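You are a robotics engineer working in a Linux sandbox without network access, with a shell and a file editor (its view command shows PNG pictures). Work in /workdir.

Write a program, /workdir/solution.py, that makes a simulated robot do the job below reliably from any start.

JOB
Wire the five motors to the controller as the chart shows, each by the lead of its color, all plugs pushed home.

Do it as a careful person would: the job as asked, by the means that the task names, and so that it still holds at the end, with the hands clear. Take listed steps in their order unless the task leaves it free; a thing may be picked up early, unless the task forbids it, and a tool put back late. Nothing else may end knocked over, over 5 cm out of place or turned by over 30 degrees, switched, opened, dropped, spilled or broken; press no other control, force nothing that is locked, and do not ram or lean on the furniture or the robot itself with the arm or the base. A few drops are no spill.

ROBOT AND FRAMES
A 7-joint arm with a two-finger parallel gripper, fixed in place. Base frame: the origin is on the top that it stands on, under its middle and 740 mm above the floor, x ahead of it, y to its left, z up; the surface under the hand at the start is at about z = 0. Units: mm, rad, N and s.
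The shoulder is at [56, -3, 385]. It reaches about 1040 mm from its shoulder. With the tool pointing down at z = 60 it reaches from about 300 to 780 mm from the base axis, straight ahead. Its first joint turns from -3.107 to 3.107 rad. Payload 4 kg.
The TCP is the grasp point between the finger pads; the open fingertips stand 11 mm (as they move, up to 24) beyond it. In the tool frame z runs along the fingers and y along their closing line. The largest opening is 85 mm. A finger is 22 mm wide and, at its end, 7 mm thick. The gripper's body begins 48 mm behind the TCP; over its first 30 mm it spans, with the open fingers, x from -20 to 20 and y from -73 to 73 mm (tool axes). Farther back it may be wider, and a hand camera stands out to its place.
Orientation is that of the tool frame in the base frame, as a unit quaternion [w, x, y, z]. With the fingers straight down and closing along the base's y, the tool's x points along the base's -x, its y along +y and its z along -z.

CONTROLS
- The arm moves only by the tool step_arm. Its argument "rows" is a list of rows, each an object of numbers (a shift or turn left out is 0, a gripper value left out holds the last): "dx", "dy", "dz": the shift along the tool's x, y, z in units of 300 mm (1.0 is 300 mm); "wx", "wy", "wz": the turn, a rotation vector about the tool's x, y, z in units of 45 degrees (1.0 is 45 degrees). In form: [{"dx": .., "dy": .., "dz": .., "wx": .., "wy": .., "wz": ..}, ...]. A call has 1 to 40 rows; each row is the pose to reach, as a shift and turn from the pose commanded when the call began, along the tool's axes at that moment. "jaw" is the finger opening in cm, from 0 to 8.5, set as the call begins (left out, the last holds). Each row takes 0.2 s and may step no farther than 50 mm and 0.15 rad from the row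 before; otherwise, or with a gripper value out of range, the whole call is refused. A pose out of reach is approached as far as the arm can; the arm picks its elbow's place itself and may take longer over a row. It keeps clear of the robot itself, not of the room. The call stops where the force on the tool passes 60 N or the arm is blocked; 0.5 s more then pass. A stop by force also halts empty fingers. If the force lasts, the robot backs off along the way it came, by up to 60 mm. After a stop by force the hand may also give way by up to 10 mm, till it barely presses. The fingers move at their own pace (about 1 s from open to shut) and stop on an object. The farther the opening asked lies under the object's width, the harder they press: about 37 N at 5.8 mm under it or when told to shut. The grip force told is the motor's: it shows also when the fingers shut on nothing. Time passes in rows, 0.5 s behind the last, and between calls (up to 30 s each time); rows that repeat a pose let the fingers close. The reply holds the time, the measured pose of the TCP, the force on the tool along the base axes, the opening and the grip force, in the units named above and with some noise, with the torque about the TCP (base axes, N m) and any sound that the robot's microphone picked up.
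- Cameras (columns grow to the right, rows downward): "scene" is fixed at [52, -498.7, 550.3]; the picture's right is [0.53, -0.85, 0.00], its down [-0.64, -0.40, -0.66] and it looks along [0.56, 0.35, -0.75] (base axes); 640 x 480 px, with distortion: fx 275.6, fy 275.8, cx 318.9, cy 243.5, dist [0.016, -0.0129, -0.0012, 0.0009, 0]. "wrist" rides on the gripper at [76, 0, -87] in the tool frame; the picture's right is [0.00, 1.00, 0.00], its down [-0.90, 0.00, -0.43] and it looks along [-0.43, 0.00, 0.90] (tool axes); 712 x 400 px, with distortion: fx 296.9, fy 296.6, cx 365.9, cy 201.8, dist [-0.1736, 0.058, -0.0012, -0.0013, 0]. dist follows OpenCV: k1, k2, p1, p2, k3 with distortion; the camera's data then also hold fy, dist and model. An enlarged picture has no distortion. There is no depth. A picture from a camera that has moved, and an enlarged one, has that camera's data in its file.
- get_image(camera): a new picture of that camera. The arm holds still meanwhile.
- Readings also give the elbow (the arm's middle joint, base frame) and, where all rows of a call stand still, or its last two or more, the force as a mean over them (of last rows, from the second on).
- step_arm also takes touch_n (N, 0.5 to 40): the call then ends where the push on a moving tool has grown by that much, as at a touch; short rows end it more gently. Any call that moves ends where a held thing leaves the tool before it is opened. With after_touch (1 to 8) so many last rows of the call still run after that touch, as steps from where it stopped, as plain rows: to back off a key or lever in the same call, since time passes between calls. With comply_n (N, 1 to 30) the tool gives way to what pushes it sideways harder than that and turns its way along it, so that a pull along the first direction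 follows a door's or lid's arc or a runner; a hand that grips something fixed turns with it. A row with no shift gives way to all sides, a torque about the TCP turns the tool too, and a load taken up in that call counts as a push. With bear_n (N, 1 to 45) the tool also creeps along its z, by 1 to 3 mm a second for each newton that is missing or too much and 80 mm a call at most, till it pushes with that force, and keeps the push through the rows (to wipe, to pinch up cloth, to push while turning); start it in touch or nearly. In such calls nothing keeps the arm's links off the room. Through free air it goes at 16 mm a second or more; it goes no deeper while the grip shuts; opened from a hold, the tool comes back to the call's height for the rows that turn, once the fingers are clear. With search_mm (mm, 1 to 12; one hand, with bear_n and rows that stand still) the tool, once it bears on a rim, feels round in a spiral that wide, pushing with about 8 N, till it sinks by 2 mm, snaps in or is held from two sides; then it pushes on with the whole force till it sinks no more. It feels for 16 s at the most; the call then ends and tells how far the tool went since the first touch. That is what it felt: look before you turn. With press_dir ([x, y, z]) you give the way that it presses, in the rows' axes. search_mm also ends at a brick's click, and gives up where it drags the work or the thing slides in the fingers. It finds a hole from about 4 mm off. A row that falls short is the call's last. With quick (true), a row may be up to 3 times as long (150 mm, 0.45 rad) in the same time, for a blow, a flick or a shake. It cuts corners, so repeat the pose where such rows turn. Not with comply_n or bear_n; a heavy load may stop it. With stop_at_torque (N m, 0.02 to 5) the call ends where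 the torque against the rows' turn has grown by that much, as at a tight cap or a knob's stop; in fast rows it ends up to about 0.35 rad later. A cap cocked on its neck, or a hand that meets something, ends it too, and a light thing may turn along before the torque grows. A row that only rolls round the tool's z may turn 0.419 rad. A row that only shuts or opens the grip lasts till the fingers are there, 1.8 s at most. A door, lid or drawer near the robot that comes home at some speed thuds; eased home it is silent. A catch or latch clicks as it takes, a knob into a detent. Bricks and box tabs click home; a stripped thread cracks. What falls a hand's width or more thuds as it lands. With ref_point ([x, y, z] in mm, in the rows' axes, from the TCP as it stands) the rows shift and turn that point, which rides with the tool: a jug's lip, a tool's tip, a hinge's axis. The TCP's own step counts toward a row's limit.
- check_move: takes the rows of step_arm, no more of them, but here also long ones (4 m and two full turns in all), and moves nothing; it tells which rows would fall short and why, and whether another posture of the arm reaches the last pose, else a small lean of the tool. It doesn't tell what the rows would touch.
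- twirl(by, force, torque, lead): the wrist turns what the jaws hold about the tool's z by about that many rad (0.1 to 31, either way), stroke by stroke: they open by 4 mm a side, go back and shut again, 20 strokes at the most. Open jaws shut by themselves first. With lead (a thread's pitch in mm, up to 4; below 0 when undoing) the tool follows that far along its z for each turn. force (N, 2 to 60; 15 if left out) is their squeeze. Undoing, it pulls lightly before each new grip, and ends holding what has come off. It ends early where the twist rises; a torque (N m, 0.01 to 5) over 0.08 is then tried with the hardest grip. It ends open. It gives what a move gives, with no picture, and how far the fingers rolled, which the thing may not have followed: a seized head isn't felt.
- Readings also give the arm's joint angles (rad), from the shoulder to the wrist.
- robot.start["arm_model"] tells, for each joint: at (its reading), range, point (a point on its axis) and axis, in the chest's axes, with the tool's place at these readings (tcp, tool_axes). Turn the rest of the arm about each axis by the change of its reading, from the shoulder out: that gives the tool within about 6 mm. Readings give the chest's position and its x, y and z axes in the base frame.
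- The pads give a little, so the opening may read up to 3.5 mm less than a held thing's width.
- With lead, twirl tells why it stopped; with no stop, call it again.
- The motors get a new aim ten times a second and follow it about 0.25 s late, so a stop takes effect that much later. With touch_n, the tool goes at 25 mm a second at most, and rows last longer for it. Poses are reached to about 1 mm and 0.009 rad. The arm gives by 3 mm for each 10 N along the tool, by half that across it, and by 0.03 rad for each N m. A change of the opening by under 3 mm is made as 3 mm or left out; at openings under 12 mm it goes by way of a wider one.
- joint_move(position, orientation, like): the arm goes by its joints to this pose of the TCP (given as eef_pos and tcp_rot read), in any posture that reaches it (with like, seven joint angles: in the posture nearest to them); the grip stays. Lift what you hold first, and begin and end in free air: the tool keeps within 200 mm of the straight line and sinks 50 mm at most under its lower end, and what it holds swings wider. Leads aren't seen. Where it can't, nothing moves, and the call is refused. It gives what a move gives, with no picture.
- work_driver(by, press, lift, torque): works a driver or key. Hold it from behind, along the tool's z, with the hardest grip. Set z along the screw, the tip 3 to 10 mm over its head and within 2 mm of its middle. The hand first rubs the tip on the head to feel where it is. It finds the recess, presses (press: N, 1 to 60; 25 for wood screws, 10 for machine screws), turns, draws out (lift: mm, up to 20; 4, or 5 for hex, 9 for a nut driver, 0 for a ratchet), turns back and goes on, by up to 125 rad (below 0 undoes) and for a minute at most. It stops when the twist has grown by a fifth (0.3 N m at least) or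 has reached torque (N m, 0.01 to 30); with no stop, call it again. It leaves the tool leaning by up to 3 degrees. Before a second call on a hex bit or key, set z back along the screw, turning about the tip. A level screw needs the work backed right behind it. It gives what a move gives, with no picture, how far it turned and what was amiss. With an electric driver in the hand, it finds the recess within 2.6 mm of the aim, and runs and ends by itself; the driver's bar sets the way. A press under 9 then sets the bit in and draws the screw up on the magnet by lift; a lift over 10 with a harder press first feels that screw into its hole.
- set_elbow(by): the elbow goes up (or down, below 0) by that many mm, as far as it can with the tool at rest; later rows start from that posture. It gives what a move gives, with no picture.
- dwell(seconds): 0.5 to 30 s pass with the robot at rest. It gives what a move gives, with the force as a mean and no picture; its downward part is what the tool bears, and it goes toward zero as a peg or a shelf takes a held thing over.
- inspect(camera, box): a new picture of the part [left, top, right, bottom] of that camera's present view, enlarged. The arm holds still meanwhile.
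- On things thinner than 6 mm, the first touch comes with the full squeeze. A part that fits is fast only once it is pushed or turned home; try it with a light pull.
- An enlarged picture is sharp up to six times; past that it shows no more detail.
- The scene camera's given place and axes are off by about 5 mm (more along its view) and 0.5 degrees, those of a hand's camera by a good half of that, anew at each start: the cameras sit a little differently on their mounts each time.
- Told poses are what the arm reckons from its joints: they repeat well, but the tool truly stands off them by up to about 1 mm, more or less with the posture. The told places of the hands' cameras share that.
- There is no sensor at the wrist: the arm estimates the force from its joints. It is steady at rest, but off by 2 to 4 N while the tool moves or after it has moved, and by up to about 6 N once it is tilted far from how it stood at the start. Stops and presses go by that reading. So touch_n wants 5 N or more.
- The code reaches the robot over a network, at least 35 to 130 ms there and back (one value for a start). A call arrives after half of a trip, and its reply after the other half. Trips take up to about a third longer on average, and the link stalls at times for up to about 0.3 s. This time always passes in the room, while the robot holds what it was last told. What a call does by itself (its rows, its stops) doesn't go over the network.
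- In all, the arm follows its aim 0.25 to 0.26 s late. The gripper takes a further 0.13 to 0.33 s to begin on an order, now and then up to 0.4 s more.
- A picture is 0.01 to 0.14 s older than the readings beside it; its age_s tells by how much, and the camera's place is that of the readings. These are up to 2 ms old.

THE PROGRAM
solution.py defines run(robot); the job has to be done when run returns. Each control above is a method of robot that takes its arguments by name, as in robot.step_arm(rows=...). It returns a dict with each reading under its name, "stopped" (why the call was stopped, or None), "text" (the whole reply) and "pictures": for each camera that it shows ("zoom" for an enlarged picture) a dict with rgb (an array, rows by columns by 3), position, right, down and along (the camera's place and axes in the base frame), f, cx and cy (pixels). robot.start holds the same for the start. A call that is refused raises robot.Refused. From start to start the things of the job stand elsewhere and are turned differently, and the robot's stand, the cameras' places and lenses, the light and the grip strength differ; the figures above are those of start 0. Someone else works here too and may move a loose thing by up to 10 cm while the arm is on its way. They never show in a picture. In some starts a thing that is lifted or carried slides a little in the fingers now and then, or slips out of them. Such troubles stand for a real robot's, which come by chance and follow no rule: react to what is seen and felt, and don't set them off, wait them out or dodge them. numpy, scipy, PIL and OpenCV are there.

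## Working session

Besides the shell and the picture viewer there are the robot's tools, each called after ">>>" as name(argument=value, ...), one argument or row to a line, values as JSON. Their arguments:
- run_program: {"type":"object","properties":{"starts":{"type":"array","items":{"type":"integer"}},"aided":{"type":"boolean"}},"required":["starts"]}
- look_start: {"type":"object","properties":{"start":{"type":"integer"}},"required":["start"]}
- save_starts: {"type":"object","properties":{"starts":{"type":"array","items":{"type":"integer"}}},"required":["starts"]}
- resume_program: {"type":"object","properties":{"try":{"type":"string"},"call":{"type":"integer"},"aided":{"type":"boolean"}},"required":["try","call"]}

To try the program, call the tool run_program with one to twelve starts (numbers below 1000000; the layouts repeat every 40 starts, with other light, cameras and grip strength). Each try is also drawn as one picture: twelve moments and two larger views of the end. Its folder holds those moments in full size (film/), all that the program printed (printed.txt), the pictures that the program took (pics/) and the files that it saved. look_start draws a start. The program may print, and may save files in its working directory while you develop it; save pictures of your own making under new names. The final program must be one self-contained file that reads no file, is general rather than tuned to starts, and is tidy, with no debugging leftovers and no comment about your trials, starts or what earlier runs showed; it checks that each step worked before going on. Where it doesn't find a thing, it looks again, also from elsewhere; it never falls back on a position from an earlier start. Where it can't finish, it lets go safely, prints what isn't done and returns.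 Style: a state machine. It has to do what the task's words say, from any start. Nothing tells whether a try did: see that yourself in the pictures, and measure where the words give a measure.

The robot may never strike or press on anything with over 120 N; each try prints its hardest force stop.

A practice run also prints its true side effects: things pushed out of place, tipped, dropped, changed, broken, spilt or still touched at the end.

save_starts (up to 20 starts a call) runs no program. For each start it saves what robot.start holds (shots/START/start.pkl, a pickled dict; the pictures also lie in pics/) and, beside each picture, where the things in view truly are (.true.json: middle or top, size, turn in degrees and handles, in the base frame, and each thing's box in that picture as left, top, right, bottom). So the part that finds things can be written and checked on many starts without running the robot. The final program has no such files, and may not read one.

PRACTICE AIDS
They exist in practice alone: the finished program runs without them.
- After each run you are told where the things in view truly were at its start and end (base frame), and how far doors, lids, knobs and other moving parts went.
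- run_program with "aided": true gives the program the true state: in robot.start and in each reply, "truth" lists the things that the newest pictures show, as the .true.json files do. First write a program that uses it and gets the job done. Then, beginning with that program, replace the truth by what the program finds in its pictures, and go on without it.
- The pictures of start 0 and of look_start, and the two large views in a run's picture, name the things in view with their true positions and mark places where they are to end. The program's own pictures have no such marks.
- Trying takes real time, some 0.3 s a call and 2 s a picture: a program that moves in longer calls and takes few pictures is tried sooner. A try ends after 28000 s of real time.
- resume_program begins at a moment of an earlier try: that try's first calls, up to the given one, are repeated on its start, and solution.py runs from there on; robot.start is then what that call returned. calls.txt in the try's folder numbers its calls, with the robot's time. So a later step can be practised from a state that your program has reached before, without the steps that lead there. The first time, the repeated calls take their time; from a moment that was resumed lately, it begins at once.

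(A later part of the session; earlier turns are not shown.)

```bash
cd /workdir; sed -n 1,520p solution.py
```

```text
"""Wire five motors to their controller as the chart shows, each by the lead of its colour.

The job is a state machine (class Job, at the end):

    find_rig -> align -> read_chart -> survey -> choose -> look_closely -> choose -> grasp
    grasp -> lift or unplug -> carry -> line_up -> push -> survey
    a lead that lies badly, has slid in the fingers or won't go in: lay_down -> rise -> survey
    all plugs in: check_all -> check_seat (-> press_home or begin_anew) -> leave -> report

Only the shapes of the rig and the plugs are known beforehand. Where they are, and which lead goes where,
is taken from the pictures. A plug counts as home once it was heard to snap in and is seen in its seat.
Units are mm, rad and N.
"""

import functools
import itertools
import re
from collections import Counter
from dataclasses import dataclass, replace

import cv2
import numpy as np
from scipy.ndimage import gaussian_filter1d, maximum_filter1d
from scipy.optimize import least_squares, linear_sum_assignment
from scipy.spatial.transform import Rotation

UP = np.array([0.0, 0.0, 1.0])


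# ---------------------------------------------------------------- geometry

def turn(vector):
    return Rotation.from_rotvec(np.array(vector, float)).as_matrix()


def turn_vector(matrix):
    return Rotation.from_matrix(matrix).as_rotvec()


def unit(vector):
    return vector / np.maximum(np.linalg.norm(vector, axis=-1, keepdims=True), 1e-9)


def level(heading):
    return np.array([np.cos(heading), np.sin(heading), 0.0])


def heading_of(vector):
    return np.arctan2(vector[1], vector[0])


def wrap(angle):
    return (angle + np.pi) % (2 * np.pi) - np.pi


def grid(*axes):
    return np.array(list(itertools.product(*axes)), float)


class Pose:
    """A frame: its origin p and its axes, the columns of R."""

    def __init__(self, p, R):
        self.p, self.R = np.array(p, float), np.array(R, float)

    def __matmul__(self, other):
        return Pose(self.p + self.R @ other.p, self.R @ other.R)

    def inverse(self):
        return Pose(-self.R.T @ self.p, self.R.T)

    def out(self, points):
        return np.asarray(points, float) @ self.R.T + self.p

    def into(self, points):
        return (np.asarray(points, float) - self.p) @ self.R

    def shifted(self, by):
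        return Pose(self.p + by, self.R)

    def turned(self, vector, about):
        return Pose(about + turn(vector) @ (self.p - about), turn(vector) @ self.R)


BASE = Pose(np.zeros(3), np.eye(3))


def hand_axes(heading, lean=0.0, roll=0.0):
    """Tool axes with the fingers down and the camera looking toward heading.

    lean tips the fingers toward heading, roll tips them to its left."""
    ahead = level(heading)
    left = np.cross(UP, ahead)
    return turn(ahead * roll) @ turn(-left * lean) @ np.column_stack([-ahead, left, -UP])


# ---------------------------------------------------------------- pictures

class View:
    """A picture with its camera's pose in a frame; error is the mount's shift and turn in camera axes."""

    def __init__(self, picture, error=np.zeros(6), frame=BASE):
        self.rgb = picture["rgb"]
        axes = Rotation.from_matrix(np.column_stack([picture[k] for k in ("right", "down", "along")]))
        self.told = frame.inverse() @ Pose(picture["position"], axes.as_matrix())
        self.focal = np.array([picture["f"], picture.get("fy", picture["f"])])
        self.centre = np.array([picture["cx"], picture["cy"]])
        self.dist = np.array(picture.get("dist", np.zeros(5)), float)
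        self.size = np.array(self.rgb.shape[1::-1])
        self.maps = {}
        self.correct(error)

    def correct(self, error):
        self.pose = self.told @ Pose(error[:3], turn(error[3:]))

    def project(self, points):
        local = self.pose.into(points)
        depth = np.maximum(local[..., 2], 1.0)
        x, y = local[..., 0] / depth, local[..., 1] / depth
        k1, k2, p1, p2, k3 = self.dist
        r2 = np.minimum(x * x + y * y, 4.0)
        k = 1 + r2 * (k1 + r2 * (k2 + r2 * k3))
        bent = np.stack([x * k + 2 * p1 * x * y + p2 * (r2 + 2 * x * x),
                         y * k + 2 * p2 * x * y + p1 * (r2 + 2 * y * y)], -1)
        return bent * self.focal + self.centre

    def rays(self, pixels):
        bent = (np.asarray(pixels, float).reshape(-1, 1, 2) - self.centre) / self.focal
        flat = cv2.undistortPointsIter(bent, np.eye(3), self.dist, None, None, (3, 40, 1e-9))[:, 0]
        return unit(np.c_[flat, np.ones(len(flat))] @ self.pose.R.T)

    def at_height(self, pixels, z):
        rays = self.rays(pixels)
        return self.pose.p + rays * (z - self.pose.p[2]) / np.minimum(rays[:, 2:], -1e-3)

    def scale(self, points):
        """Pixels per mm at these points."""
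        return self.focal[0] / np.maximum(self.pose.into(points)[..., 2], 1.0)

    def inside(self, pixels, margin=2):
        return ((pixels >= margin) & (pixels < self.size - margin)).all(-1)


def sample(image, pixels):
    """Values of an image at an array of (column, row) places."""
    flat = np.clip(pixels, -9, 9999).astype(np.float32).reshape(-1, 2)
    padded = np.resize(flat, (len(flat) // 1024 + 1, 1024, 2))
    values = cv2.remap(image, padded[..., 0], padded[..., 1], cv2.INTER_LINEAR)
    return values.reshape((-1,) + image.shape[2:])[:len(flat)].reshape(pixels.shape[:-1] + image.shape[2:])


def ramp(value, low, high):
    return np.clip((value - low) / (high - low), 0, 1).astype(np.float32)


# ---------------------------------------------------------------- colours

WOOD = np.array([203.0, 168.0, 122.0])
# channel gains to try on a camera whose colour cast isn't known yet
LIKELY_GAINS = np.array([[1, 1, 1], [1.22, 1, 1], [1.15, 1, 0.8], [0.87, 1, 1.12]])
# hue range in degrees, the saturation from which a pixel counts, and the strong and weak colour channel
LEAD_COLOURS = {"red": (-12, 14, 0.46, 0, 1), "orange": (16, 32, 0.58, 0, 2), "yellow": (32, 68, 0.68, 1, 2),
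                "green": (100, 165, 0.33, 1, 0), "blue": (208, 240, 0.38, 2, 0)}


def colour_maps(view, gains):
    """Fill in how much each pixel looks like each lead, the controller, wood and white plastic."""
    smooth = cv2.GaussianBlur(view.rgb.astype(np.float32), (0, 0), 0.7)
    balanced = smooth * gains.astype(np.float32) + 2
    hue, sat, value = cv2.split(cv2.cvtColor(balanced, cv2.COLOR_RGB2HSV))
    hue = np.where(hue > 300, hue - 360, hue)
    lit = ramp(value, 22, 45)
    strength = sat + 0.01 * np.clip(hue - 33, 0, 22) * (hue < 80) + 0.06 * ramp(value, 130, 250)
    # where the red channel is overexposed, orange looks yellowish
    tint = hue - ramp(smooth[..., 0], 243, 253) * np.clip((hue - 22) / 2, 0, 9) * (hue < 80)
    for name, (low, high, least, _, _) in LEAD_COLOURS.items():
        view.maps[name] = (ramp(tint, low - 2, low + 2) * ramp(tint, high + 2, high - 2)
                           * ramp(strength, least - 0.05, least + 0.05) * lit)
    view.maps["lead"] = np.minimum(sum(view.maps[name] for name in LEAD_COLOURS), 1)
    view.maps["balanced"] = balanced
    r, g, b = cv2.split(np.log(balanced + 4))
    view.maps["teal"] = ramp((g + b) / 2 - r, 0.05, 0.2) * (np.abs(b - g - 0.06) < 0.22) * (value > 24)
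    view.maps["wood"] = ramp(sat, 0.2, 0.3) * (np.abs(hue - 34) < 20) * ramp(value, 75, 115)
    view.maps["pale"] = ramp(sat, 0.38, 0.28) * ramp(value, 90, 165)
    view.maps["white"] = ramp(sat, 0.35, 0.22) * ramp(value, 60, 110)
    return view


def lead_masks(view):
    """Where each lead shows in a picture from afar, in which thin blue and green cords pale against the wood."""
    r, g, b = cv2.split(np.log(view.maps["balanced"] + 4))
    window = np.ones((9, 9))
    faint = ((cv2.morphologyEx(np.maximum(g, b) - r, cv2.MORPH_TOPHAT, window) > 0.15)
             & (cv2.morphologyEx(r, cv2.MORPH_BLACKHAT, window) > 0.3) & (cv2.blur(view.maps["wood"], (13, 13)) > 0.45))
    extra = {"blue": faint & (b - g > -0.12), "green": faint & (b - g < -0.2) & (g > r)}
    return {colour: np.float32((view.maps[colour] > 0.5) | extra.get(colour, False)) for colour in LEAD_COLOURS}


def white_balance(view, points):
    """Channel gains that give the bare bench at these points its usual tint."""
    pixels = view.project(points)
    colours = sample(view.rgb, pixels[view.inside(pixels)]).astype(float)
    colours = colours[(colours.max(1) < 250) & (colours.min(1) > 50)]
    if len(colours) < 20:
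        return np.ones(3)
    gains = np.median(WOOD / colours * (colours[:, 1:2] / WOOD[1]), axis=0)
    return np.clip(gains, 0.68, 1.45)


# ---------------------------------------------------------------- the rig
# Rig frame: x along the rail, y from the controller's face backward, z up from the bench.

SOCKET_HEIGHT = 34.0
SOCKET_HALF = np.array([6.85, 3.2])
SOCKETS = np.array([[x, 0.0, SOCKET_HEIGHT] for x in (-76, -38, 0, 38, 76)]
                   + [[x, -11.0, SOCKET_HEIGHT] for x in (-210, -145, 145, 210, 275)])
CONTROLLER_TOP = 67.0
RAIL_ENDS = (-265.0, 330.0)
MOTORS_X = SOCKETS[5:, 0]
BENCH_PATCH = grid(np.linspace(-220, 280, 40), np.linspace(-140, -40, 8), [0])
SURE_RIG = 3.0
RIG_STEPS = [(4, 0.02), (1.5, 0.007)]
# what is expected where: (colour map, weight, points)
RIG_LOOKS = [
    ("teal", 2.0, np.r_[grid(np.linspace(-92, 92, 9), [30, 52, 74], [CONTROLLER_TOP]),
                        grid([-93, -57, -19, 19, 57, 93], [5, 15], [CONTROLLER_TOP])]),
    ("teal", -1.0, np.r_[grid([-106, 106], [10, 40, 70], [CONTROLLER_TOP]),
                         grid(np.linspace(-92, 92, 6), [88], [CONTROLLER_TOP])]),
    ("pale", 0.4, grid(SOCKETS[:5, 0], [13], [CONTROLLER_TOP])),
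    ("pale", 1.0, np.r_[grid(MOTORS_X, [-6], [46]), grid(np.r_[MOTORS_X - 8, MOTORS_X + 8], [-11], [42])]),
    ("pale", -0.5, grid(np.r_[MOTORS_X - 19, MOTORS_X + 19], [-8], [40])),
    ("wood", -0.7, grid(np.r_[MOTORS_X - 13, MOTORS_X + 13], [10, 32], [60])),
    ("teal", -0.7, grid(np.r_[MOTORS_X - 13, MOTORS_X + 13], [10, 32], [60])),
    ("wood", 1.0, grid(np.linspace(-230, 290, 14), [-45, -70], [0]))]


def flat_pose(x, y, yaw, z=0.0):
    return Pose([x, y, z], turn(UP * yaw))


def placed(places, points):
    """The points of a flat-lying model at each of many (x, y, yaw)."""
    cos, sin = np.cos(places[:, 2:]), np.sin(places[:, 2:])
    x = places[:, :1] + cos * points[:, 0] - sin * points[:, 1]
    y = places[:, 1:2] + sin * points[:, 0] + cos * points[:, 1]
    return np.stack([x, y, np.broadcast_to(points[:, 2], x.shape)], -1)


def match(view, looks, places):
    return sum(weight * sample(view.maps[name], view.project(placed(places, points))).mean(1)
               for name, weight, points in looks)


def climb(view, looks, place, steps):
    """Improve a match by searching ever finer grids of (mm, rad) steps."""
    offsets = grid(*[range(-3, 4)] * 3)
    for shift, angle in steps:
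        places = place + offsets * [shift, shift, angle]
        scores = match(view, looks, places)
        place = places[scores.argmax()]
    return scores.max(), place


def rig_guesses(view):
    """Likely places of the rig as (score, (x, y, yaw))."""
    solid = cv2.blur(view.maps["teal"], (5, 5)) > 0.6
    pixels = np.argwhere(solid)[:, ::-1]
    if len(pixels) < 10:
        return []
    spots = view.at_height(pixels[::max(1, len(pixels) // 2000)], CONTROLLER_TOP)[:, :2]
    cells = np.unique(np.round(spots[np.linalg.norm(spots, axis=1) < 950] / 14), axis=0) * 14
    if not len(cells):
        return []
    yaws = np.radians(np.arange(0, 360, 6))
    places = np.array([[x + 40 * np.sin(a), y - 40 * np.cos(a), a]
                       for x, y in cells[::len(cells) // 600 + 1] for a in yaws])
    scores = match(view, RIG_LOOKS, places)
    found = []
    for _ in range(8):
        start = places[scores.argmax()]
        near = (np.linalg.norm(places[:, :2] - start[:2], axis=1) < 35) & (abs(wrap(places[:, 2] - start[2])) < 0.3)
        scores[near] = -9
        found.append(climb(view, RIG_LOOKS, start, RIG_STEPS))
    return found


def find_rig(view):
    """The likeliest place of the rig as (score, pose), judged with the camera's colour cast taken out."""
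    guesses = [guess for gains in LIKELY_GAINS for guess in rig_guesses(colour_maps(view, gains))]
    if not guesses:
        return 0.0, None
    _, place = max(guesses, key=lambda guess: guess[0])
    colour_maps(view, white_balance(view, flat_pose(*place).out(BENCH_PATCH)))
    score, place = climb(view, RIG_LOOKS, place, RIG_STEPS)
    return score, flat_pose(*place)


def find_socket(view, rig, socket, reach):
    """Pixel of the middle of a socket's dark mouth, looked for within reach mm, or None."""
    fine = 10
    half_w, half_h = np.round(SOCKET_HALF * fine).astype(int)
    pad = int(reach * fine) + 8
    xs, zs = np.meshgrid(np.arange(-half_w - pad, half_w + pad + 1), np.arange(-half_h - pad, half_h + pad + 1))
    pixels = view.project(rig.out(socket + np.stack([xs, 0 * xs, zs], -1) / fine))
    grey = cv2.GaussianBlur(sample(view.rgb.astype(np.float32).mean(2), pixels), (0, 0), 1.3)
    seen = cv2.erode(view.inside(pixels).astype(np.uint8), np.ones((9, 9)))

    def sides(image, slack):
        across = cv2.blur(cv2.Sobel(image, -1, 1, 0) * seen, (1, 2 * half_h - 11)) / 8
        upward = cv2.blur(cv2.Sobel(image, -1, 0, 1) * seen, (2 * half_w - 11, 1)) / 8
        return [np.roll(cv2.dilate(sign * slope, np.ones((slack, slack))), -sign * half, axis)
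                for slope, half, axis in ((across, half_w, 1), (upward, half_h, 0)) for sign in (-1, 1)]

    score = np.min(sides(np.log(grey + 10), 7), axis=0)[half_h + 8:-half_h - 8, half_w + 8:-half_w - 8]
    score = cv2.GaussianBlur(score, (0, 0), 1.5)
    if score.max() < 0.035:
        return None
    row, col = np.add(np.unravel_index(score.argmax(), score.shape), (half_h + 8, half_w + 8))
    left, right, bottom, top = sides(grey, 1)
    steps = np.arange(-6, 7)
    shifts = []
    for profile in (left[row, col + steps], right[row, col + steps], bottom[row + steps, col], top[row + steps, col]):
        peak = np.maximum(profile - 0.6 * profile.max(), 0) + 1e-9
        shifts.append(peak @ steps / peak.sum())
    offset = [xs[row, col] + np.mean(shifts[:2]), 0, zs[row, col] + np.mean(shifts[2:])]
    return view.project(rig.out(socket + np.array(offset) / fine))


def calibrate(views, rig):
    """Fit the rig's pose and the camera's mount error to the sockets in these views.

    Returns the rig, the error and how many sightings agree with them."""
    state = np.r_[rig.p[:2], heading_of(rig.R[:, 0]), 0.0, np.zeros(6)]

    def apply(state):
        for view in views:
            view.correct(state[4:])
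        return flat_pose(*state[:4])

    def misfit(state):
        rig = apply(state)
        misses = [(view.project(rig.out(socket)) - pixel) / scale for view, socket, pixel, scale in sightings]
        return np.r_[np.ravel(misses), state[3] / 4, state[4:7] / 25, state[7:] / 0.035]

    for reach, slack in ((11, 1.0), (3, 0.3)):
        rig = apply(state)
        sightings = [(view, socket, find_socket(view, rig, socket, reach), view.scale(rig.out(socket)))
                     for view in views for socket in SOCKETS if view.inside(view.project(rig.out(socket)), 20)]
        sightings = [item for item in sightings if item[2] is not None]
        if len(sightings) < 6:
            return rig, np.zeros(6), 0
        for loss in ("soft_l1", "cauchy"):
            state = least_squares(misfit, state, loss=loss, f_scale=slack,
                                  x_scale=[1, 1, 0.005, 1, 1, 1, 1, 0.005, 0.005, 0.005]).x
    misses = np.linalg.norm(misfit(state)[:-7].reshape(-1, 2), axis=1)
    return apply(state), state[4:], int((misses < 0.6).sum())


# ---------------------------------------------------------------- the chart

BAR_HUES = {"red": 2, "orange": 28, "yellow": 52, "green": 135, "blue": 222}
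# a patch around a letter, as rows of (rightward, upward) from -1 to 1
LETTER_PATCH = np.stack(np.meshgrid(np.linspace(-1, 1, 64), np.linspace(1, -1, 64)), -1)


def letter(view, pixels, dark):
    """The shape of the letter in the middle of a patch, scaled to a fixed size, or None."""
    grey = sample(view.maps["balanced"][..., 0], pixels) * (-1 if dark else 1)
    ink = grey > np.percentile(grey[16:-16, 16:-16], [4, 96]).mean()
    count, labels, boxes, _ = cv2.connectedComponentsWithStats(ink.astype(np.uint8))
    weights = np.bincount(labels[16:-16, 16:-16].ravel(), minlength=count)
    weights[0] = 0
    left, top, width, height, _ = boxes[weights.argmax()]
    if not (view.inside(pixels).all() and 20 < height < 60 and 8 < width < 56):
        return None
    shape = np.float32(labels == weights.argmax())[top:top + height, left:left + width]
    shape = cv2.GaussianBlur(cv2.resize(shape, (14, 22), interpolation=cv2.INTER_AREA), (0, 0), 1)
    return unit((shape - shape.mean()).ravel())


def socket_letter(views, socket):
    """The letter on top of the controller behind a socket, or on the card behind a motor."""
    x, on_motor = SOCKETS[socket, 0], socket >= 5
    middle, upward = ([x, 44, 101], [0, 0, 17]) if on_motor else ([x, 13, CONTROLLER_TOP], [0, 17, 0])
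    view = min(views, key=lambda view: np.linalg.norm(view.project(middle) - view.size / 2))
    return letter(view, view.project(middle + LETTER_PATCH @ np.array([[17, 0, 0], upward])), dark=on_motor)


def chart_bars(view):
    """The long, thin coloured lines on pale ground as (their left and right ends, their hue), from the top down."""
    image = view.maps["balanced"]
    low, high = image.min(2), image.max(2)
    paper = cv2.morphologyEx(low, cv2.MORPH_CLOSE, np.ones((25, 25)))
    lines = np.minimum(paper - low, high - low) > 0.22 * paper
    _, labels, boxes, _ = cv2.connectedComponentsWithStats(lines.astype(np.uint8))
    bars = []
    for label in 1 + np.flatnonzero(boxes[1:, cv2.CC_STAT_WIDTH] > 90):
        pixels = np.argwhere(labels == label)[:, ::-1]
        middle = pixels.mean(0)
        _, spread, (way, _) = np.linalg.svd(pixels - middle, full_matrices=False)
        if spread[1] < 0.06 * spread[0]:
            ends = middle + np.outer(np.percentile((pixels - middle) @ way, [0.5, 99.5]), way)
            hue = cv2.cvtColor(np.median(image[labels == label], axis=0)[None, None], cv2.COLOR_RGB2HSV)[0, 0, 0]
            bars.append((ends[np.argsort(view.rays(ends)[:, 0])], hue))
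    return sorted(bars, key=lambda bar: -view.rays(bar[0])[:, 2].sum())


def matching(shapes, labels):
    """For each shape the label that it is most like, or None unless that pairs them all off."""
    if any(shape is None for shape in shapes + labels):
        return None
    likeness = np.array(shapes) @ np.array(labels).T
    order = linear_sum_assignment(-likeness)[1]
    paired = likeness[range(len(shapes)), order]
    return order if paired.min() > 0.6 and (likeness.max(1) - paired).max() < 0.03 else None


def read_wiring(view, letters):
    """For each lead's colour its (controller socket, motor socket), or None if the chart can't be read."""
    # chart coordinates: 0 to 1 along the bars, and one unit from row to row
    corners = grid(range(0, -5, -1), [0, 1])[:, ::-1].astype(np.float32)
    for bars in itertools.combinations(chart_bars(view)[:9], 5):
        ends = np.concatenate([bar[0] for bar in bars])
        warp = cv2.findHomography(corners, ends)[0]
        if warp is None or np.abs(cv2.perspectiveTransform(corners[None], warp)[0] - ends).max() > 4:
            continue
        orders = []
        for x, dark, labels in ((-0.095, False, letters[:5]), (1.08, True, letters[5:])):
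            patches = [LETTER_PATCH * [0.07, 0.52] + [x, 0.04 - row] for row in range(5)]
            shapes = [letter(view, cv2.perspectiveTransform(patch, warp), dark) for patch in patches]
            orders.append(matching(shapes, labels))
        apart = np.abs(wrap(np.radians(np.subtract.outer(list(BAR_HUES.values()), [bar[1] for bar in bars]))))
        rows = linear_sum_assignment(apart ** 2)[1]
        if all(order is not None for order in orders) and apart[range(5), rows].max() < 0.45:
            return {colour: (int(orders[0][row]), 5 + int(orders[1][row])) for colour, row in zip(BAR_HUES, rows)}
    return None


# ---------------------------------------------------------------- plugs
# Plug frame: origin in the middle of the body, x toward the nose, y across its width.

BODY_HALF = np.array([12.0, 9.0, 6.0])
NOSE_TIP = 20.2
# each part is a convex core and the radius by which it is rounded
PLUG_PARTS = {
    "body": (grid([-10.5, 10.5], [-7.35, 7.35], [-4.5, 4.5]), 1.5),
    "boot": (np.array([[x, r * np.cos(a), r * np.sin(a)] for x, r in ((-12, 3.7), (-21, 2.6))
                       for a in np.arange(16) * np.pi / 8]), 0.0),
    "nose": (np.r_[grid([12, 18.7], [-6.25, 6.25], [-2.6, 2.6]), grid([NOSE_TIP], [-5.05, 5.05], [-1.4, 1.4])], 0.0)}
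# how far a plug's pose may differ from the guess: mm along and rad about its own axes
LYING = np.array([5.0, 5.0, 0.5, 0.06, 0.06, 0.3, 0.05])
RESTING = np.array([5.0, 5.0, 5.0, 0.4, 0.25, 0.3, 0.05])
HELD = np.array([1.5, 1.2, 0.6, 0.03, 0.03, 0.02, 0.5])
HELD_ASKEW = np.array([1.5, 1.2, 1.2, 0.03, 0.08, 0.02, 0.5])
SLIPPED = np.array([4.0, 1.5, 4.0, 0.15, 0.3, 0.02, 0.5])
SEATED = np.array([4.0, 2.0, 0.2, 0.02, 0.02, 0.03, 0.05])
ALL_HEADINGS = [flat_pose(0, 0, heading) for heading in np.arange(24) * np.pi / 12]


def hull_of(pixels):
    return cv2.convexHull(pixels.astype(np.float32), returnPoints=False)[:, 0]


def plug_outline(view, pose, front):
    """Points of the plug's visible outline in its own frame, their outward ways, and which are on the nose."""
    eye = pose.into(view.pose.p)
    scale = view.scale(pose.p)
    flat = {name: view.project(pose.out(core)) for name, (core, _) in PLUG_PARTS.items()}
    hulls = {name: hull_of(pixels) for name, pixels in flat.items()}
    outline = []
    for name, (core, radius) in PLUG_PARTS.items():
        hiders = set(PLUG_PARTS) - {name} - ({"nose"} if name == "body" and eye[0] < BODY_HALF[0] else set())
        for a, b in zip(core[hulls[name]], core[np.roll(hulls[name], -1)]):
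            count = int(np.linalg.norm(b - a) / 1.2)
            way = unit(np.cross(b - a, a - eye))
            way *= np.sign(way @ (a - core.mean(0)))
            for part in (np.arange(count) + 0.5) / max(count, 1):
                point = a + part * (b - a) + radius * way
                pixel = tuple(view.project(pose.out(point)))
                if all(cv2.pointPolygonTest(flat[other][hulls[other]].astype(np.float32), pixel, True)
                       < -(PLUG_PARTS[other][1] + 0.6) * scale for other in hiders):
                    outline.append(np.r_[point, way, name == "nose"])
    outline = np.array([entry for entry in outline if entry[0] < front])
    return outline[:, :3], outline[:, 3:6], outline[:, 6] > 0


def find_edges(view, colour, pixels, normals, on_nose, reach):
    """Where the lead's colour or the white nose ends, within reach pixels along each normal, and how surely."""
    strong, weak = LEAD_COLOURS[colour][3:]
    steps = np.arange(-reach - 4, reach + 4, 0.5)
    strips = sample(view.maps["balanced"], pixels[:, None] + steps[:, None] * normals[:, None])
    drops = gaussian_filter1d(-np.log(strips + 12), 1.5, axis=1, order=1) * 2
    slopes = np.where(on_nose[:, None], np.linalg.norm(drops, axis=2) / 2, drops[..., strong] - drops[..., weak])
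    slopes = np.minimum(slopes, 0.1 + 0.1 * slopes) * np.exp(-0.5 * (steps / reach) ** 2)
    near = np.abs(steps - steps[slopes.argmax(1)][:, None]) < 3.1
    sharp = np.linalg.norm(gaussian_filter1d(strips, 1.2, axis=1, order=1), axis=2) * near
    caps = np.maximum(sharp - 0.6 * sharp.max(1, keepdims=True), 0) + 1e-12
    edges = pixels + normals * (caps @ steps / caps.sum(1))[:, None]
    return edges, ramp(slopes.max(1), 0.015, 0.05) * view.inside(edges, 4)


def fit_plug(views, colour, guess, spread, front=NOSE_TIP + 1):
    """Fit a plug's pose to the edges near a guess, leaving out its outline ahead of x = front.

    Returns the pose and the share of the outline that was found."""
    scale = views[0].scale(guess.p)
    noise = 0.07 + 0.25 / scale
    # the pose's change, the outline's swelling by blur, and that of the flanks, which fingers may shade
    change, spread = np.zeros(8), np.r_[spread[:6], 0.2 / scale, spread[6]]

    def moved(change):
        return guess @ Pose(change[:3], turn(change[3:6]))

    def sighting(view, pose, reach):
        points, ways, on_nose = plug_outline(view, pose, front)
        on_flank = (np.abs(ways[:, 1]) > 0.7) & (np.abs(points[:, 0]) < BODY_HALF[0])
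        pixels = view.project(pose.out(points))
        normals = unit(view.project(pose.out(points + 0.1 * ways)) - pixels)
        edges, weights = find_edges(view, colour, pixels, normals, on_nose, max(reach * scale, 2.0))
        return (view, points, edges, normals), np.array([weights, on_flank, on_nose])
```

```bash
cd /workdir; sed -n 520,1000p solution.py
```

```text
        return (view, points, edges, normals), np.array([weights, on_flank, on_nose])

    def misses(change):
        pose = moved(change)
        gaps = [((view.project(pose.out(points)) - edges) * normals).sum(1) for view, points, edges, normals in sights]
        return np.concatenate(gaps) / scale + change[6] + change[7] * on_flank

    for reach in (2.5, 1.6, 1.0, 0.7, 0.7):
        sights, marks = zip(*(sighting(view, moved(change), reach) for view in views))
        weights, on_flank, on_nose = np.hstack(marks)
        doubt = noise + spread[7] * on_flank
        for _ in range(4):
            miss = misses(change)
            trust = weights / doubt / np.sqrt(3 + 3 * (miss / (0.25 * (reach - 0.6) + doubt)) ** 2)
            slope = np.column_stack([(misses(change + step) - miss) / 1e-4 for step in np.eye(8) * 1e-4])
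            change -= np.linalg.lstsq(np.r_[slope * trust[:, None], np.diag(1 / spread)],
                                      np.r_[miss * trust, change / spread], rcond=None)[0]
    found = weights * (np.abs(misses(change)) < 2 * noise + doubt)
    return moved(change), float(np.average(found, weights=1 - 0.6 * on_flank - 0.3 * on_nose))


def plug_shadows(eye, pose, frame, half):
    """Masks of a plug's coloured parts and its nose, cast from the eye on a frame's plane at 1 mm a pixel."""
    eye = frame.into(eye)
    masks = {}
    for name, (core, radius) in PLUG_PARTS.items():
        points = frame.into(pose.out(core + 0.85 * radius * np.sign(core)))
        cast = (eye + (points - eye) * eye[2] / (eye[2] - points[:, 2:]))[:, :2] + half
        masks[name] = np.zeros((2 * half + 1,) * 2, np.uint8)
        cv2.fillConvexPoly(masks[name], np.round((cast[hull_of(cast)]) * 16).astype(np.int32), 1, shift=4)
    coloured = cv2.erode(masks["body"], np.ones((2, 2))) | masks["boot"]
    return coloured, masks["nose"] & ~coloured


def plane_map(view, image, frame, half):
    """An image of the view resampled on a frame's plane at 1 mm a pixel."""
    xs, ys = np.meshgrid(*[np.arange(-half, half + 1)] * 2)
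    return sample(image, view.project(frame.out(np.stack([xs, ys, 0 * xs], -1))))


def match_plug(views, colour, frame, postures, reach):
    """The best of some poses, each shifted up to reach mm in a frame's plane, as (score, pose)."""
    half = 30
    planes = [[plane_map(view, view.maps[name], frame, half + reach) for name in (colour, "lead", "white")]
              for view in views]
    best = (-np.inf, None)
    for posture in postures:
        scores = 0
        for view, (own, lead, white) in zip(views, planes):
            coloured, nose = plug_shadows(view.pose.p, frame @ posture, frame, half)
            ring = cv2.dilate(coloured, np.ones((7, 7))) & ~coloured
            inner, ring, nose = (np.float32(mask / max(mask.sum(), 12)) for mask in (coloured, ring, nose))
            scores += sum(cv2.matchTemplate(image, weights / len(views), cv2.TM_CCORR) for image, weights in (
                (own, 0.6 * inner - 0.7 * ring - 0.1 * nose), (lead, 0.4 * inner), (white, 0.15 * nose)))
        row, column = np.unravel_index(scores.argmax(), scores.shape)
        if scores[row, column] > best[0]:
            best = (float(scores[row, column]), frame @ posture.shifted([column - reach, row - reach, 0]))
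    return best


def rolled(pose, angle):
    return pose @ Pose(np.zeros(3), turn([angle, 0, 0]))


def lying_plug(view, colour, spot):
    """A plug lying flat near a spot in a picture from well above, as (score, pose)."""
    score, pose = match_plug([view], colour, flat_pose(*spot[:2], 0, BODY_HALF[2]), ALL_HEADINGS, 7)
    if score < 0.5:
        return 0.0, pose
    pose, found = fit_plug([view], colour, pose, LYING)
    return score * (0.5 + found / 2), pose


def resting_plug(views, colour, spot):
    """A plug near a spot, at any height and on any side, from several close pictures, as (score, pose)."""
    score, start = max((match_plug(views, colour, flat_pose(*spot[:2], 0, z), ALL_HEADINGS, 14)
                        for z in (6, 12, 19, 27, 36)), key=lambda item: item[0])
    if score < 0.45:
        return 0.0, start
    pose, found = fit_plug(views, colour, start, RESTING)
    if found < 0.85:
        turns = [Pose(np.zeros(3), turn(UP * angle)) for angle in (-0.26, 0, 0.26, np.pi)]
        for roll in (-0.6, 0.6, np.pi / 2):
            _, guess = match_plug(views, colour, start, [rolled(posture, roll) for posture in turns], 5)
            other, share = fit_plug(views, colour, guess, RESTING)
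            if share > found + 0.02:
                pose, found = other, share
    return found, pose if pose.R[2, 2] > 0 else rolled(pose, np.pi)


def held_plug(view, colour, guess, spread):
    """The pose of the plug between the fingers and the share of its outline found; it may have slid or tipped."""
    pose, found = fit_plug([view], colour, guess, spread)
    if found < 0.75:
        starts = [match_plug([view], colour, guess, [Pose(np.zeros(3), turn([0, pitch, 0]))], 12)[1]
                  for pitch in (0, -0.2, 0.2)]
        for start in [guess.shifted(1.5 * guess.R[:, 0])] + starts:
            other, share = fit_plug([view], colour, start, SLIPPED)
            if share > found + 0.08:
                pose, found = other, share
    return pose, found


def boot_held_plug(view, colour, guess, tool):
    """The pose of a plug held by its boot, from its front edge as it shows between the fingers; None if it has slid."""
    corner = [BODY_HALF[0] - 0.8, 0, BODY_HALF[2]]
    across = np.arange(-2.5, 2.6, 0.5)
    midway = guess.into(tool.out(tool.into(guess.out(corner)) * [1, 0, 1]))
    points = midway * [0, 1, 0] + corner + grid([0], across, [0])
    pixels = view.project(guess.out(points))
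    per_mm = view.project(guess.out(points + [1, 0, 0])) - pixels
    steps = np.arange(-5, 5, 0.25)
    coloured = sample(view.maps[colour], pixels[:, None] + steps[:, None] * per_mm[:, None]) > 0.5
    rough = steps[np.argmax(np.cumsum(coloured.mean(0) - 0.5))]
    edges, weights = find_edges(view, colour, pixels + rough * per_mm, unit(per_mm), np.zeros(len(points), bool),
                                np.linalg.norm(per_mm[0]))
    ahead = ((edges - pixels) * per_mm).sum(1) / (per_mm ** 2).sum(1)
    slope, offset = np.polyfit(across, ahead, 1)
    if weights.mean() < 0.6 or abs(offset) > 3.5 or np.std(ahead - slope * across) > 0.4:
        return None
    # an edge that seems farther ahead stands higher; small offsets come from play along the boot
    roll, rise = (value - np.clip(value, -play, play) for value, play in ((slope / 1.1, 0.04), (offset / 1.1, 0.6)))
    return guess.turned(guess.R @ [roll, -rise / 27, 0], guess.out([-15, 0, 0]))


def seated_plug(view, colour, seat):
    """By how many mm a plug stands out of its seat, judged by its rear end, or None if none is there."""
    pose, found = max((fit_plug([view], colour, seat @ flat_pose(-gap, 0, 0), SEATED, front=4.0) for gap in (0, 3, 6)),
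                      key=lambda item: item[1])
    return -seat.into(pose.p)[0] if found > 0.5 else None


def crossed_share(view, colour, pose):
    """The share of a plug's top that shows the colour of another lead."""
    pixels = view.project(pose.out(grid(range(-10, 11), range(-6, 7), [BODY_HALF[2]])))
    return (sample(view.maps["lead"], pixels) - sample(view.maps[colour], pixels) > 0.7).mean()


def between_pads(grip):
    """A plug's pose in the tool frame as the pads leave it when they close on its body: centred and square."""
    along = unit(grip.R[:, 0] * [1, 0, 1])
    across = np.array([0, np.copysign(1, grip.R[1, 1]), 0])
    return Pose(grip.p * [1, 0, 1], np.column_stack([along, across, np.cross(along, across)]))


def plug_spots(view, colour):
    """Places on the bench, seen from well above, where the colour covers a patch too wide for a cord."""
    rows, columns = np.nonzero(cv2.erode(view.maps[colour], np.ones((4, 4))) > 0.5)
    if not len(rows):
        return []
    pixels = np.c_[columns, rows][::len(rows) // 2500 + 1]
    spots = view.at_height(pixels, BODY_HALF[2])
    disc = np.array([[x, y, 0] for x, y in grid(*[range(-9, 10, 3)] * 2) if np.hypot(x, y) < 10])
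    cover = sample(view.maps[colour], view.project(spots[:, None] + disc)).mean(1) * (-view.rays(pixels)[:, 2] > 0.65)
    found = []
    while cover.max() > 0.5:
        near = np.linalg.norm(spots - spots[cover.argmax()], axis=1)
        found.append(spots[(near < 14) & (cover > 0.8 * cover.max())].mean(0))
        cover[(near < 8) | (np.linalg.norm(spots - found[-1], axis=1) < 17)] = 0
    return found


def cord_points(views, centre):
    """For each colour, the points near a centre that all pictures show on a cord's middle line or a plug."""
    span, heights = np.arange(-76, 77, 1.5), np.arange(-1, 58, 1.5)
    cells = np.stack(np.meshgrid(centre[0] + span, centre[1] + span, heights, indexing="ij"), -1)
    pixels = [view.project(cells) for view in views]
    hidden = [0.6 * sample(view.maps["lead"], places) * (heights < 9) for view, places in zip(views, pixels)]
    points = {}
    for colour in LEAD_COLOURS:
        shown = [sample(cv2.GaussianBlur(view.maps[colour], (0, 0), view.scale(centre)), places)
                 for view, places in zip(views, pixels)]
        solid = np.sort(shown, axis=0)[1] * np.maximum(shown, hidden).prod(0)
        solid = gaussian_filter1d(solid, 1.5, axis=2, mode="nearest")
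        points[colour] = cells[(solid > 0.2) & (solid >= maximum_filter1d(solid, 9, axis=2))]
    return points


# ---------------------------------------------------------------- the arm

UPPER_ARM, FOREARM, WRIST_TO_TCP = 421.0, 314.5, 309.5
SHORTEST_REACH, LONGEST_REACH = 252.0, 728.0
LARGEST_TWIST = 2.9
WIDEST_OPENING = 85.0
# with the upper arm any steeper than this, the elbow tends to swing out to one side
LEAST_SLANT = 0.1


class Arm:
    """Moves the tool and takes pictures; all poses are in self.frame."""

    def __init__(self, robot):
        self.robot = robot
        self.reading = robot.start
        self.frame = BASE
        joints = np.add(robot.start["chest position"], robot.start["arm_model"]["point"])
        self.shoulder_in_base = np.r_[joints[0, :2], joints[1, 2]]
        self.camera_error = np.zeros(6)
        self.gains = np.ones(3)
        self.heard = set()
        self.wide = View(robot.start["pictures"]["wrist"])
        self.mount = self.pose.inverse() @ self.wide.told

    @property
    def pose(self):
        w, x, y, z = self.reading["tcp_rot"]
        return self.frame.inverse() @ Pose(self.reading["eef_pos"], Rotation.from_quat([x, y, z, w]).as_matrix())

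    @property
    def shoulder(self):
        return self.frame.into(self.shoulder_in_base)

    @property
    def force(self):
        return np.array(self.reading["ft_force"]) @ self.frame.R

    @property
    def opening(self):
        return self.reading["grip_width"]

    @property
    def is_gripping(self):
        return self.reading["grasp_force"] > 5

    def call(self, control, **arguments):
        reply = getattr(self.robot, control)(**arguments)
        for sounds in re.findall(r"heard:(.*)", reply["text"]):
            self.heard.update(re.findall(r"\w+", sounds))
        return reply

    def wrist(self, pose):
        """The wrist's place as seen from the shoulder."""
        return pose.p - WRIST_TO_TCP * pose.R[:, 2] - self.shoulder

    def bends(self, pose):
        """The upper arm's slant and the elbow's bend in this pose, with the elbow up."""
        wrist = self.wrist(pose)
        reach = np.linalg.norm(wrist)
        cosines = [wrist[2] / reach, (UPPER_ARM ** 2 + reach ** 2 - FOREARM ** 2) / (2 * UPPER_ARM * reach),
                   (reach ** 2 - UPPER_ARM ** 2 - FOREARM ** 2) / (2 * UPPER_ARM * FOREARM)]
        slant, inner, elbow = np.arccos(np.clip(cosines, -1, 1))
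        return slant - inner, elbow

    def can_reach(self, pose, margin=0.0):
        return (SHORTEST_REACH + margin <= np.linalg.norm(self.wrist(pose)) <= LONGEST_REACH - margin
                and self.bends(pose)[0] > LEAST_SLANT)

    def split(self, pose):
        """The tool's heading, and the tilt that is left when that is taken out."""
        axis = np.cross(-UP, pose.R[:, 2])
        tilt = unit(axis) * np.arctan2(np.linalg.norm(axis), -pose.R[2, 2])
        return heading_of(-(turn(-tilt) @ pose.R)[:, 0]), tilt

    def bearing(self, pose):
        return heading_of(self.wrist(pose))

    def twist(self, pose):
        """About the last joint's angle in this pose, with the elbow up."""
        return wrap(self.split(pose)[0] - self.bearing(pose) - np.pi)

    def turns_directly(self, start, goal):
        """Whether the last joint lets the tool turn the short way between two poses, which spares a cord a twist."""
        swing = wrap(self.split(goal)[0] - self.split(start)[0]) - wrap(self.bearing(goal) - self.bearing(start))
        return abs(self.twist(start) + swing) < np.pi

    def path(self, poses, pace):
        """Small steps through the poses, turning the way that the last joint allows."""
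        here = self.pose
        twist = self.reading["joint angles"][6]
        twist += wrap(self.twist(here) - twist)
        steps = []
        for goal in poses:
            (heading, tilt), (goal_heading, goal_tilt) = self.split(here), self.split(goal)
            swing = wrap(goal_heading - heading)
            change = swing - wrap(self.bearing(goal) - self.bearing(here))
            if abs(twist + change) > np.pi and abs(twist + change) > abs(twist) + 0.05:
                extra = -2 * np.pi * np.sign(twist + change)
                swing, change = swing + extra, change + extra
            twist += change
            angle = abs(swing) + np.linalg.norm(goal_tilt - tilt)
            count = int(np.ceil(max(np.linalg.norm(goal.p - here.p) / pace, angle / min(0.14, pace / 180), 1e-3)))
            for part in np.arange(1, count + 1) / count:
                steps.append(Pose(here.p + part * (goal.p - here.p),
                                  turn(tilt + part * (goal_tilt - tilt)) @ hand_axes(heading + part * swing)))
            here = goal
        return steps

    def run_rows(self, steps, base, **options):
        rows = []
        for step in steps:
            local = base.inverse() @ step
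            values = np.r_[local.p / 300, turn_vector(local.R) / (np.pi / 4)]
            rows.append(dict(zip(("dx", "dy", "dz", "wx", "wy", "wz"), map(float, values))))
        self.reading = self.call("step_arm", rows=rows, **options)
        return self.reading["stopped"] is None

    def move(self, *poses, pace=40.0, rest=0, **options):
        """Go through the poses at pace mm a row; False if the arm was stopped."""
        steps = self.path(poses, pace)
        steps += steps[-1:] * rest
        base = self.pose
        while steps:
            count = 1
            while count < min(len(steps), 40) and np.linalg.norm(turn_vector(base.R.T @ steps[count].R)) < 2.9:
                count += 1
            if not self.run_rows(steps[:count], base, **options):
                return False
            base, steps = steps[count - 1], steps[count:]
        return True

    def is_at(self, pose):
        return np.linalg.norm(self.pose.p - pose.p) < 4 and np.linalg.norm(turn_vector(self.pose.R.T @ pose.R)) < 0.05

    def press(self, goal, way, pivot, schedule):
        """Push toward a pose with each (force, turn about the pivot) until a snap is heard, then ease off.

        The arm gives and bends under the load, so it is aimed ahead by what it gave before. True if it snapped."""
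        aim, unloaded = self.pose, self.force
        push, give, bend = 0.0, 0.0, np.zeros(3)
        self.heard.discard("snap")

        def aim_at(target):
            change = aim.inverse() @ target
            count = int(max(np.linalg.norm(change.p) / 3, np.linalg.norm(turn_vector(change.R)) / 0.018, 1))
            parts = np.arange(1, count + 1) / count
            steps = [aim @ Pose(part * change.p, turn(part * turn_vector(change.R))) for part in parts]
            return self.run_rows(steps, aim)

        for force, rock in schedule:
            wanted, growth = goal.turned(rock, pivot), min(force / max(push, 5), 2.5)
            lead = (self.pose.p - wanted.p) @ way + min(give * growth, give + 16) + 1.5 if give else 3.0
            target = Pose(wanted.p + min(lead, 55) * way, turn(bend * growth) @ wanted.R)
            aim = target if aim_at(target) else self.pose
            push = (unloaded - self.force) @ way
            give, bend = (aim.p - self.pose.p) @ way, turn_vector(aim.R @ self.pose.R.T)
            if "snap" in self.heard or self.reading["stopped"] or (self.pose.p - goal.p) @ way > 4:
                break
        aim_at(Pose(aim.p - give * way, goal.R))
        return "snap" in self.heard

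    def plain_posture(self, pose):
        """About the joints' angles for a pose, with the elbow up and the wrist straight."""
        slant, elbow = self.bends(pose)
        bearing = wrap(self.bearing(pose) + heading_of(self.frame.R[:, 0]))
        return np.array([bearing, slant, 0, elbow, 0, np.pi - slant - elbow, self.twist(pose)])

    def contortion(self):
        """By how many rad the shoulder, the elbow's swing or the forearm's roll has left the plain posture."""
        return np.abs(self.plain_posture(self.pose) - self.reading["joint angles"])[[0, 2, 4]].max()

    def straighten(self, pose):
        """Go by the joints to a pose, in the plain posture."""
        goal = self.frame @ pose
        orientation = np.roll(Rotation.from_matrix(goal.R).as_quat(), 1)
        try:
            self.reading = self.call("joint_move", position=goal.p.tolist(), orientation=orientation.tolist(),
                                     like=self.plain_posture(pose).tolist())
        except self.robot.Refused:
            self.reading = self.call("set_elbow", by=300)

    def grip(self, opening):
        self.reading = self.call("step_arm", rows=[{}], jaw=min(opening, WIDEST_OPENING) / 10)

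    def camera_view(self, pose):
        """The hand camera's view as it would be with the tool in this pose."""
        self.wide.told = pose @ self.mount
        self.wide.correct(self.camera_error)
        return self.wide

    def look(self, target=None, zoom=1.0):
        """A picture from the hand, enlarged around a point if one is given."""
        if target is None:
            picture = self.call("get_image", camera="wrist")["pictures"]["wrist"]
        else:
            wide = self.camera_view(self.pose)
            half = wide.size / 2 / zoom
            middle = np.clip(wide.project(target), half, wide.size - half)
            box = [int(v) for v in np.r_[middle - half, middle + half]]
            picture = self.call("inspect", camera="wrist", box=box)["pictures"]["zoom"]
        return colour_maps(View(picture, self.camera_error, self.frame), self.gains)


# ---------------------------------------------------------------- what lies on the bench

AHEAD = np.array([0.0, 1.0, 0.0])
SEATED_DEPTH = 11.0
CORD_LENGTH = 340.0


def seat_pose(mouth):
    """The pose of a plug that is home in the socket with its mouth at this point."""
    return Pose(mouth - SEATED_DEPTH * AHEAD, turn(UP * np.pi / 2))


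def trace_cord(points, pose):
    """Follow a cord from its plug through points of its colour: (length from the plug, pose with x toward it)."""
    point, way = pose.out([-21, 0, 0]), unit(-pose.R[:, 0])
    length, places = 21.0, []
    while length < CORD_LENGTH - 20:
        offsets = points - point
        distance, along = np.linalg.norm(offsets, axis=1), offsets @ way
        rings = [(distance > near) & (distance < near + 5) & (along > straight * distance)
                 for near, straight in ((4, 0.75), (9, 0.82), (14, 0.85), (19, 0.88))]
        ring = next((ring for ring in rings if ring.sum() > 2), None)
        if ring is None:
            break
        step = np.average(offsets[ring], axis=0, weights=(along[ring] / distance[ring]) ** 8)
        point, way, length = point + step, unit(way + 2 * unit(step)), length + np.linalg.norm(step)
        places.append((length, flat_pose(*point[:2], heading_of(-way), max(point[2], 2.0))))
    return places


def end_of_lead(points, pose):
    """1 if a plug is the right end of its lead's bow, as seen from behind it, -1 if the left, 0 if that isn't plain."""
    places = trace_cord(points, flat_pose(*pose.p[:2], heading_of(pose.R[:, 0]), 2.0))
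    turning = wrap(np.diff([heading_of(place.R[:, 0]) for _, place in places])).sum()
    return -np.sign(turning) if abs(turning) > 1.5 and places[-1][0] > 180 else 0


class Plug:
    """A loose plug, places along its cord, and the points of all else of the leads around it."""

    def __init__(self, colour, pose, points=None, seen_close=False, end=0):
        self.colour, self.pose, self.seen_close, self.end = colour, pose, seen_close, end
        self.heading = heading_of(pose.R[:, 0])
        self.pitch = np.arcsin(pose.R[2, 0])
        self.roll = np.arctan2(pose.R[2, 1], pose.R[2, 2])
        self.plan_view = flat_pose(*pose.p[:2], self.heading, pose.p[2])
        self.cord, self.around = [], np.zeros((0, 3))
        if points:
            own = points[colour]
            x, y, _ = self.plan_view.into(own).T
            self.cord = [(length, place) for length, place in trace_cord(own[x < -21], pose) if length < 115]
            own = own[(x < -27) | (x > 20) | (np.abs(y) > np.where(x > -17, 12.5, 7))]
            for _, place in self.cord:
                own = own[np.linalg.norm((own - place.p) * [1, 1, 0.4], axis=1) > 6.5]
            self.around = np.vstack([own] + [points[other] for other in points if other != colour])

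    def frame(self, roll):
        """The plug's frame, but with this roll about its length."""
        return rolled(self.pose, roll - self.roll)

    @property
    def body_rolls(self):
        """The rolls of a hand that can take the body by its flanks, which the pads then square."""
        rolls = {np.sign(self.roll) * max(abs(self.roll) - short, 0) for short in (0.05, 0.18, 0.3)}
        return [roll for roll in sorted(rolls) if abs(roll) < 0.8 and abs(self.pitch) < 0.6]

    @property
    def lies_flat(self):
        return self.pose.p[2] < 8.5 and abs(self.pitch) < 0.075 and abs(self.roll) < 0.075

    @property
    def cover(self):
        """For the points of other cords over the plug or the first stretch of its cord: how far ahead they lie."""
        x, y, z = self.frame(0).into(self.around).T
        return x[(x > -45) & (x < NOSE_TIP) & (np.abs(y) < 8) & (z > 2)]

    @property
    def covered(self):
        return len(self.cover)


class Bench:
    """The bench in front of the rig, as a row of pictures from above shows it."""

    def __init__(self, views, wanted, seated):
        self.views = views
        cells = grid(np.arange(-480, 540, 1.5), np.arange(-330, 80, 1.5), [2.0])
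        pixels = [view.project(cells) for view in views]
        nearest = np.argmin([np.linalg.norm(cells - view.pose.p, axis=1) + 1e4 * ~view.inside(places)
                             for view, places in zip(views, pixels)], axis=0)
        masks = [lead_masks(view) for view in views]
        self.points = {colour: cells[np.choose(nearest, [sample(mask[colour], places) > 0.5
                                                         for mask, places in zip(masks, pixels)])]
                       for colour in LEAD_COLOURS}
        self.plugs = [plug for colour, count in wanted.items() for plug in self.find(colour, seated)[:count]]
        for plug, twin in itertools.permutations(self.plugs, 2):
            if plug.colour == twin.colour and not plug.end:
                plug.end = -twin.end or np.sign(plug.pose.into(twin.pose.p)[1] - twin.pose.into(plug.pose.p)[1])
```

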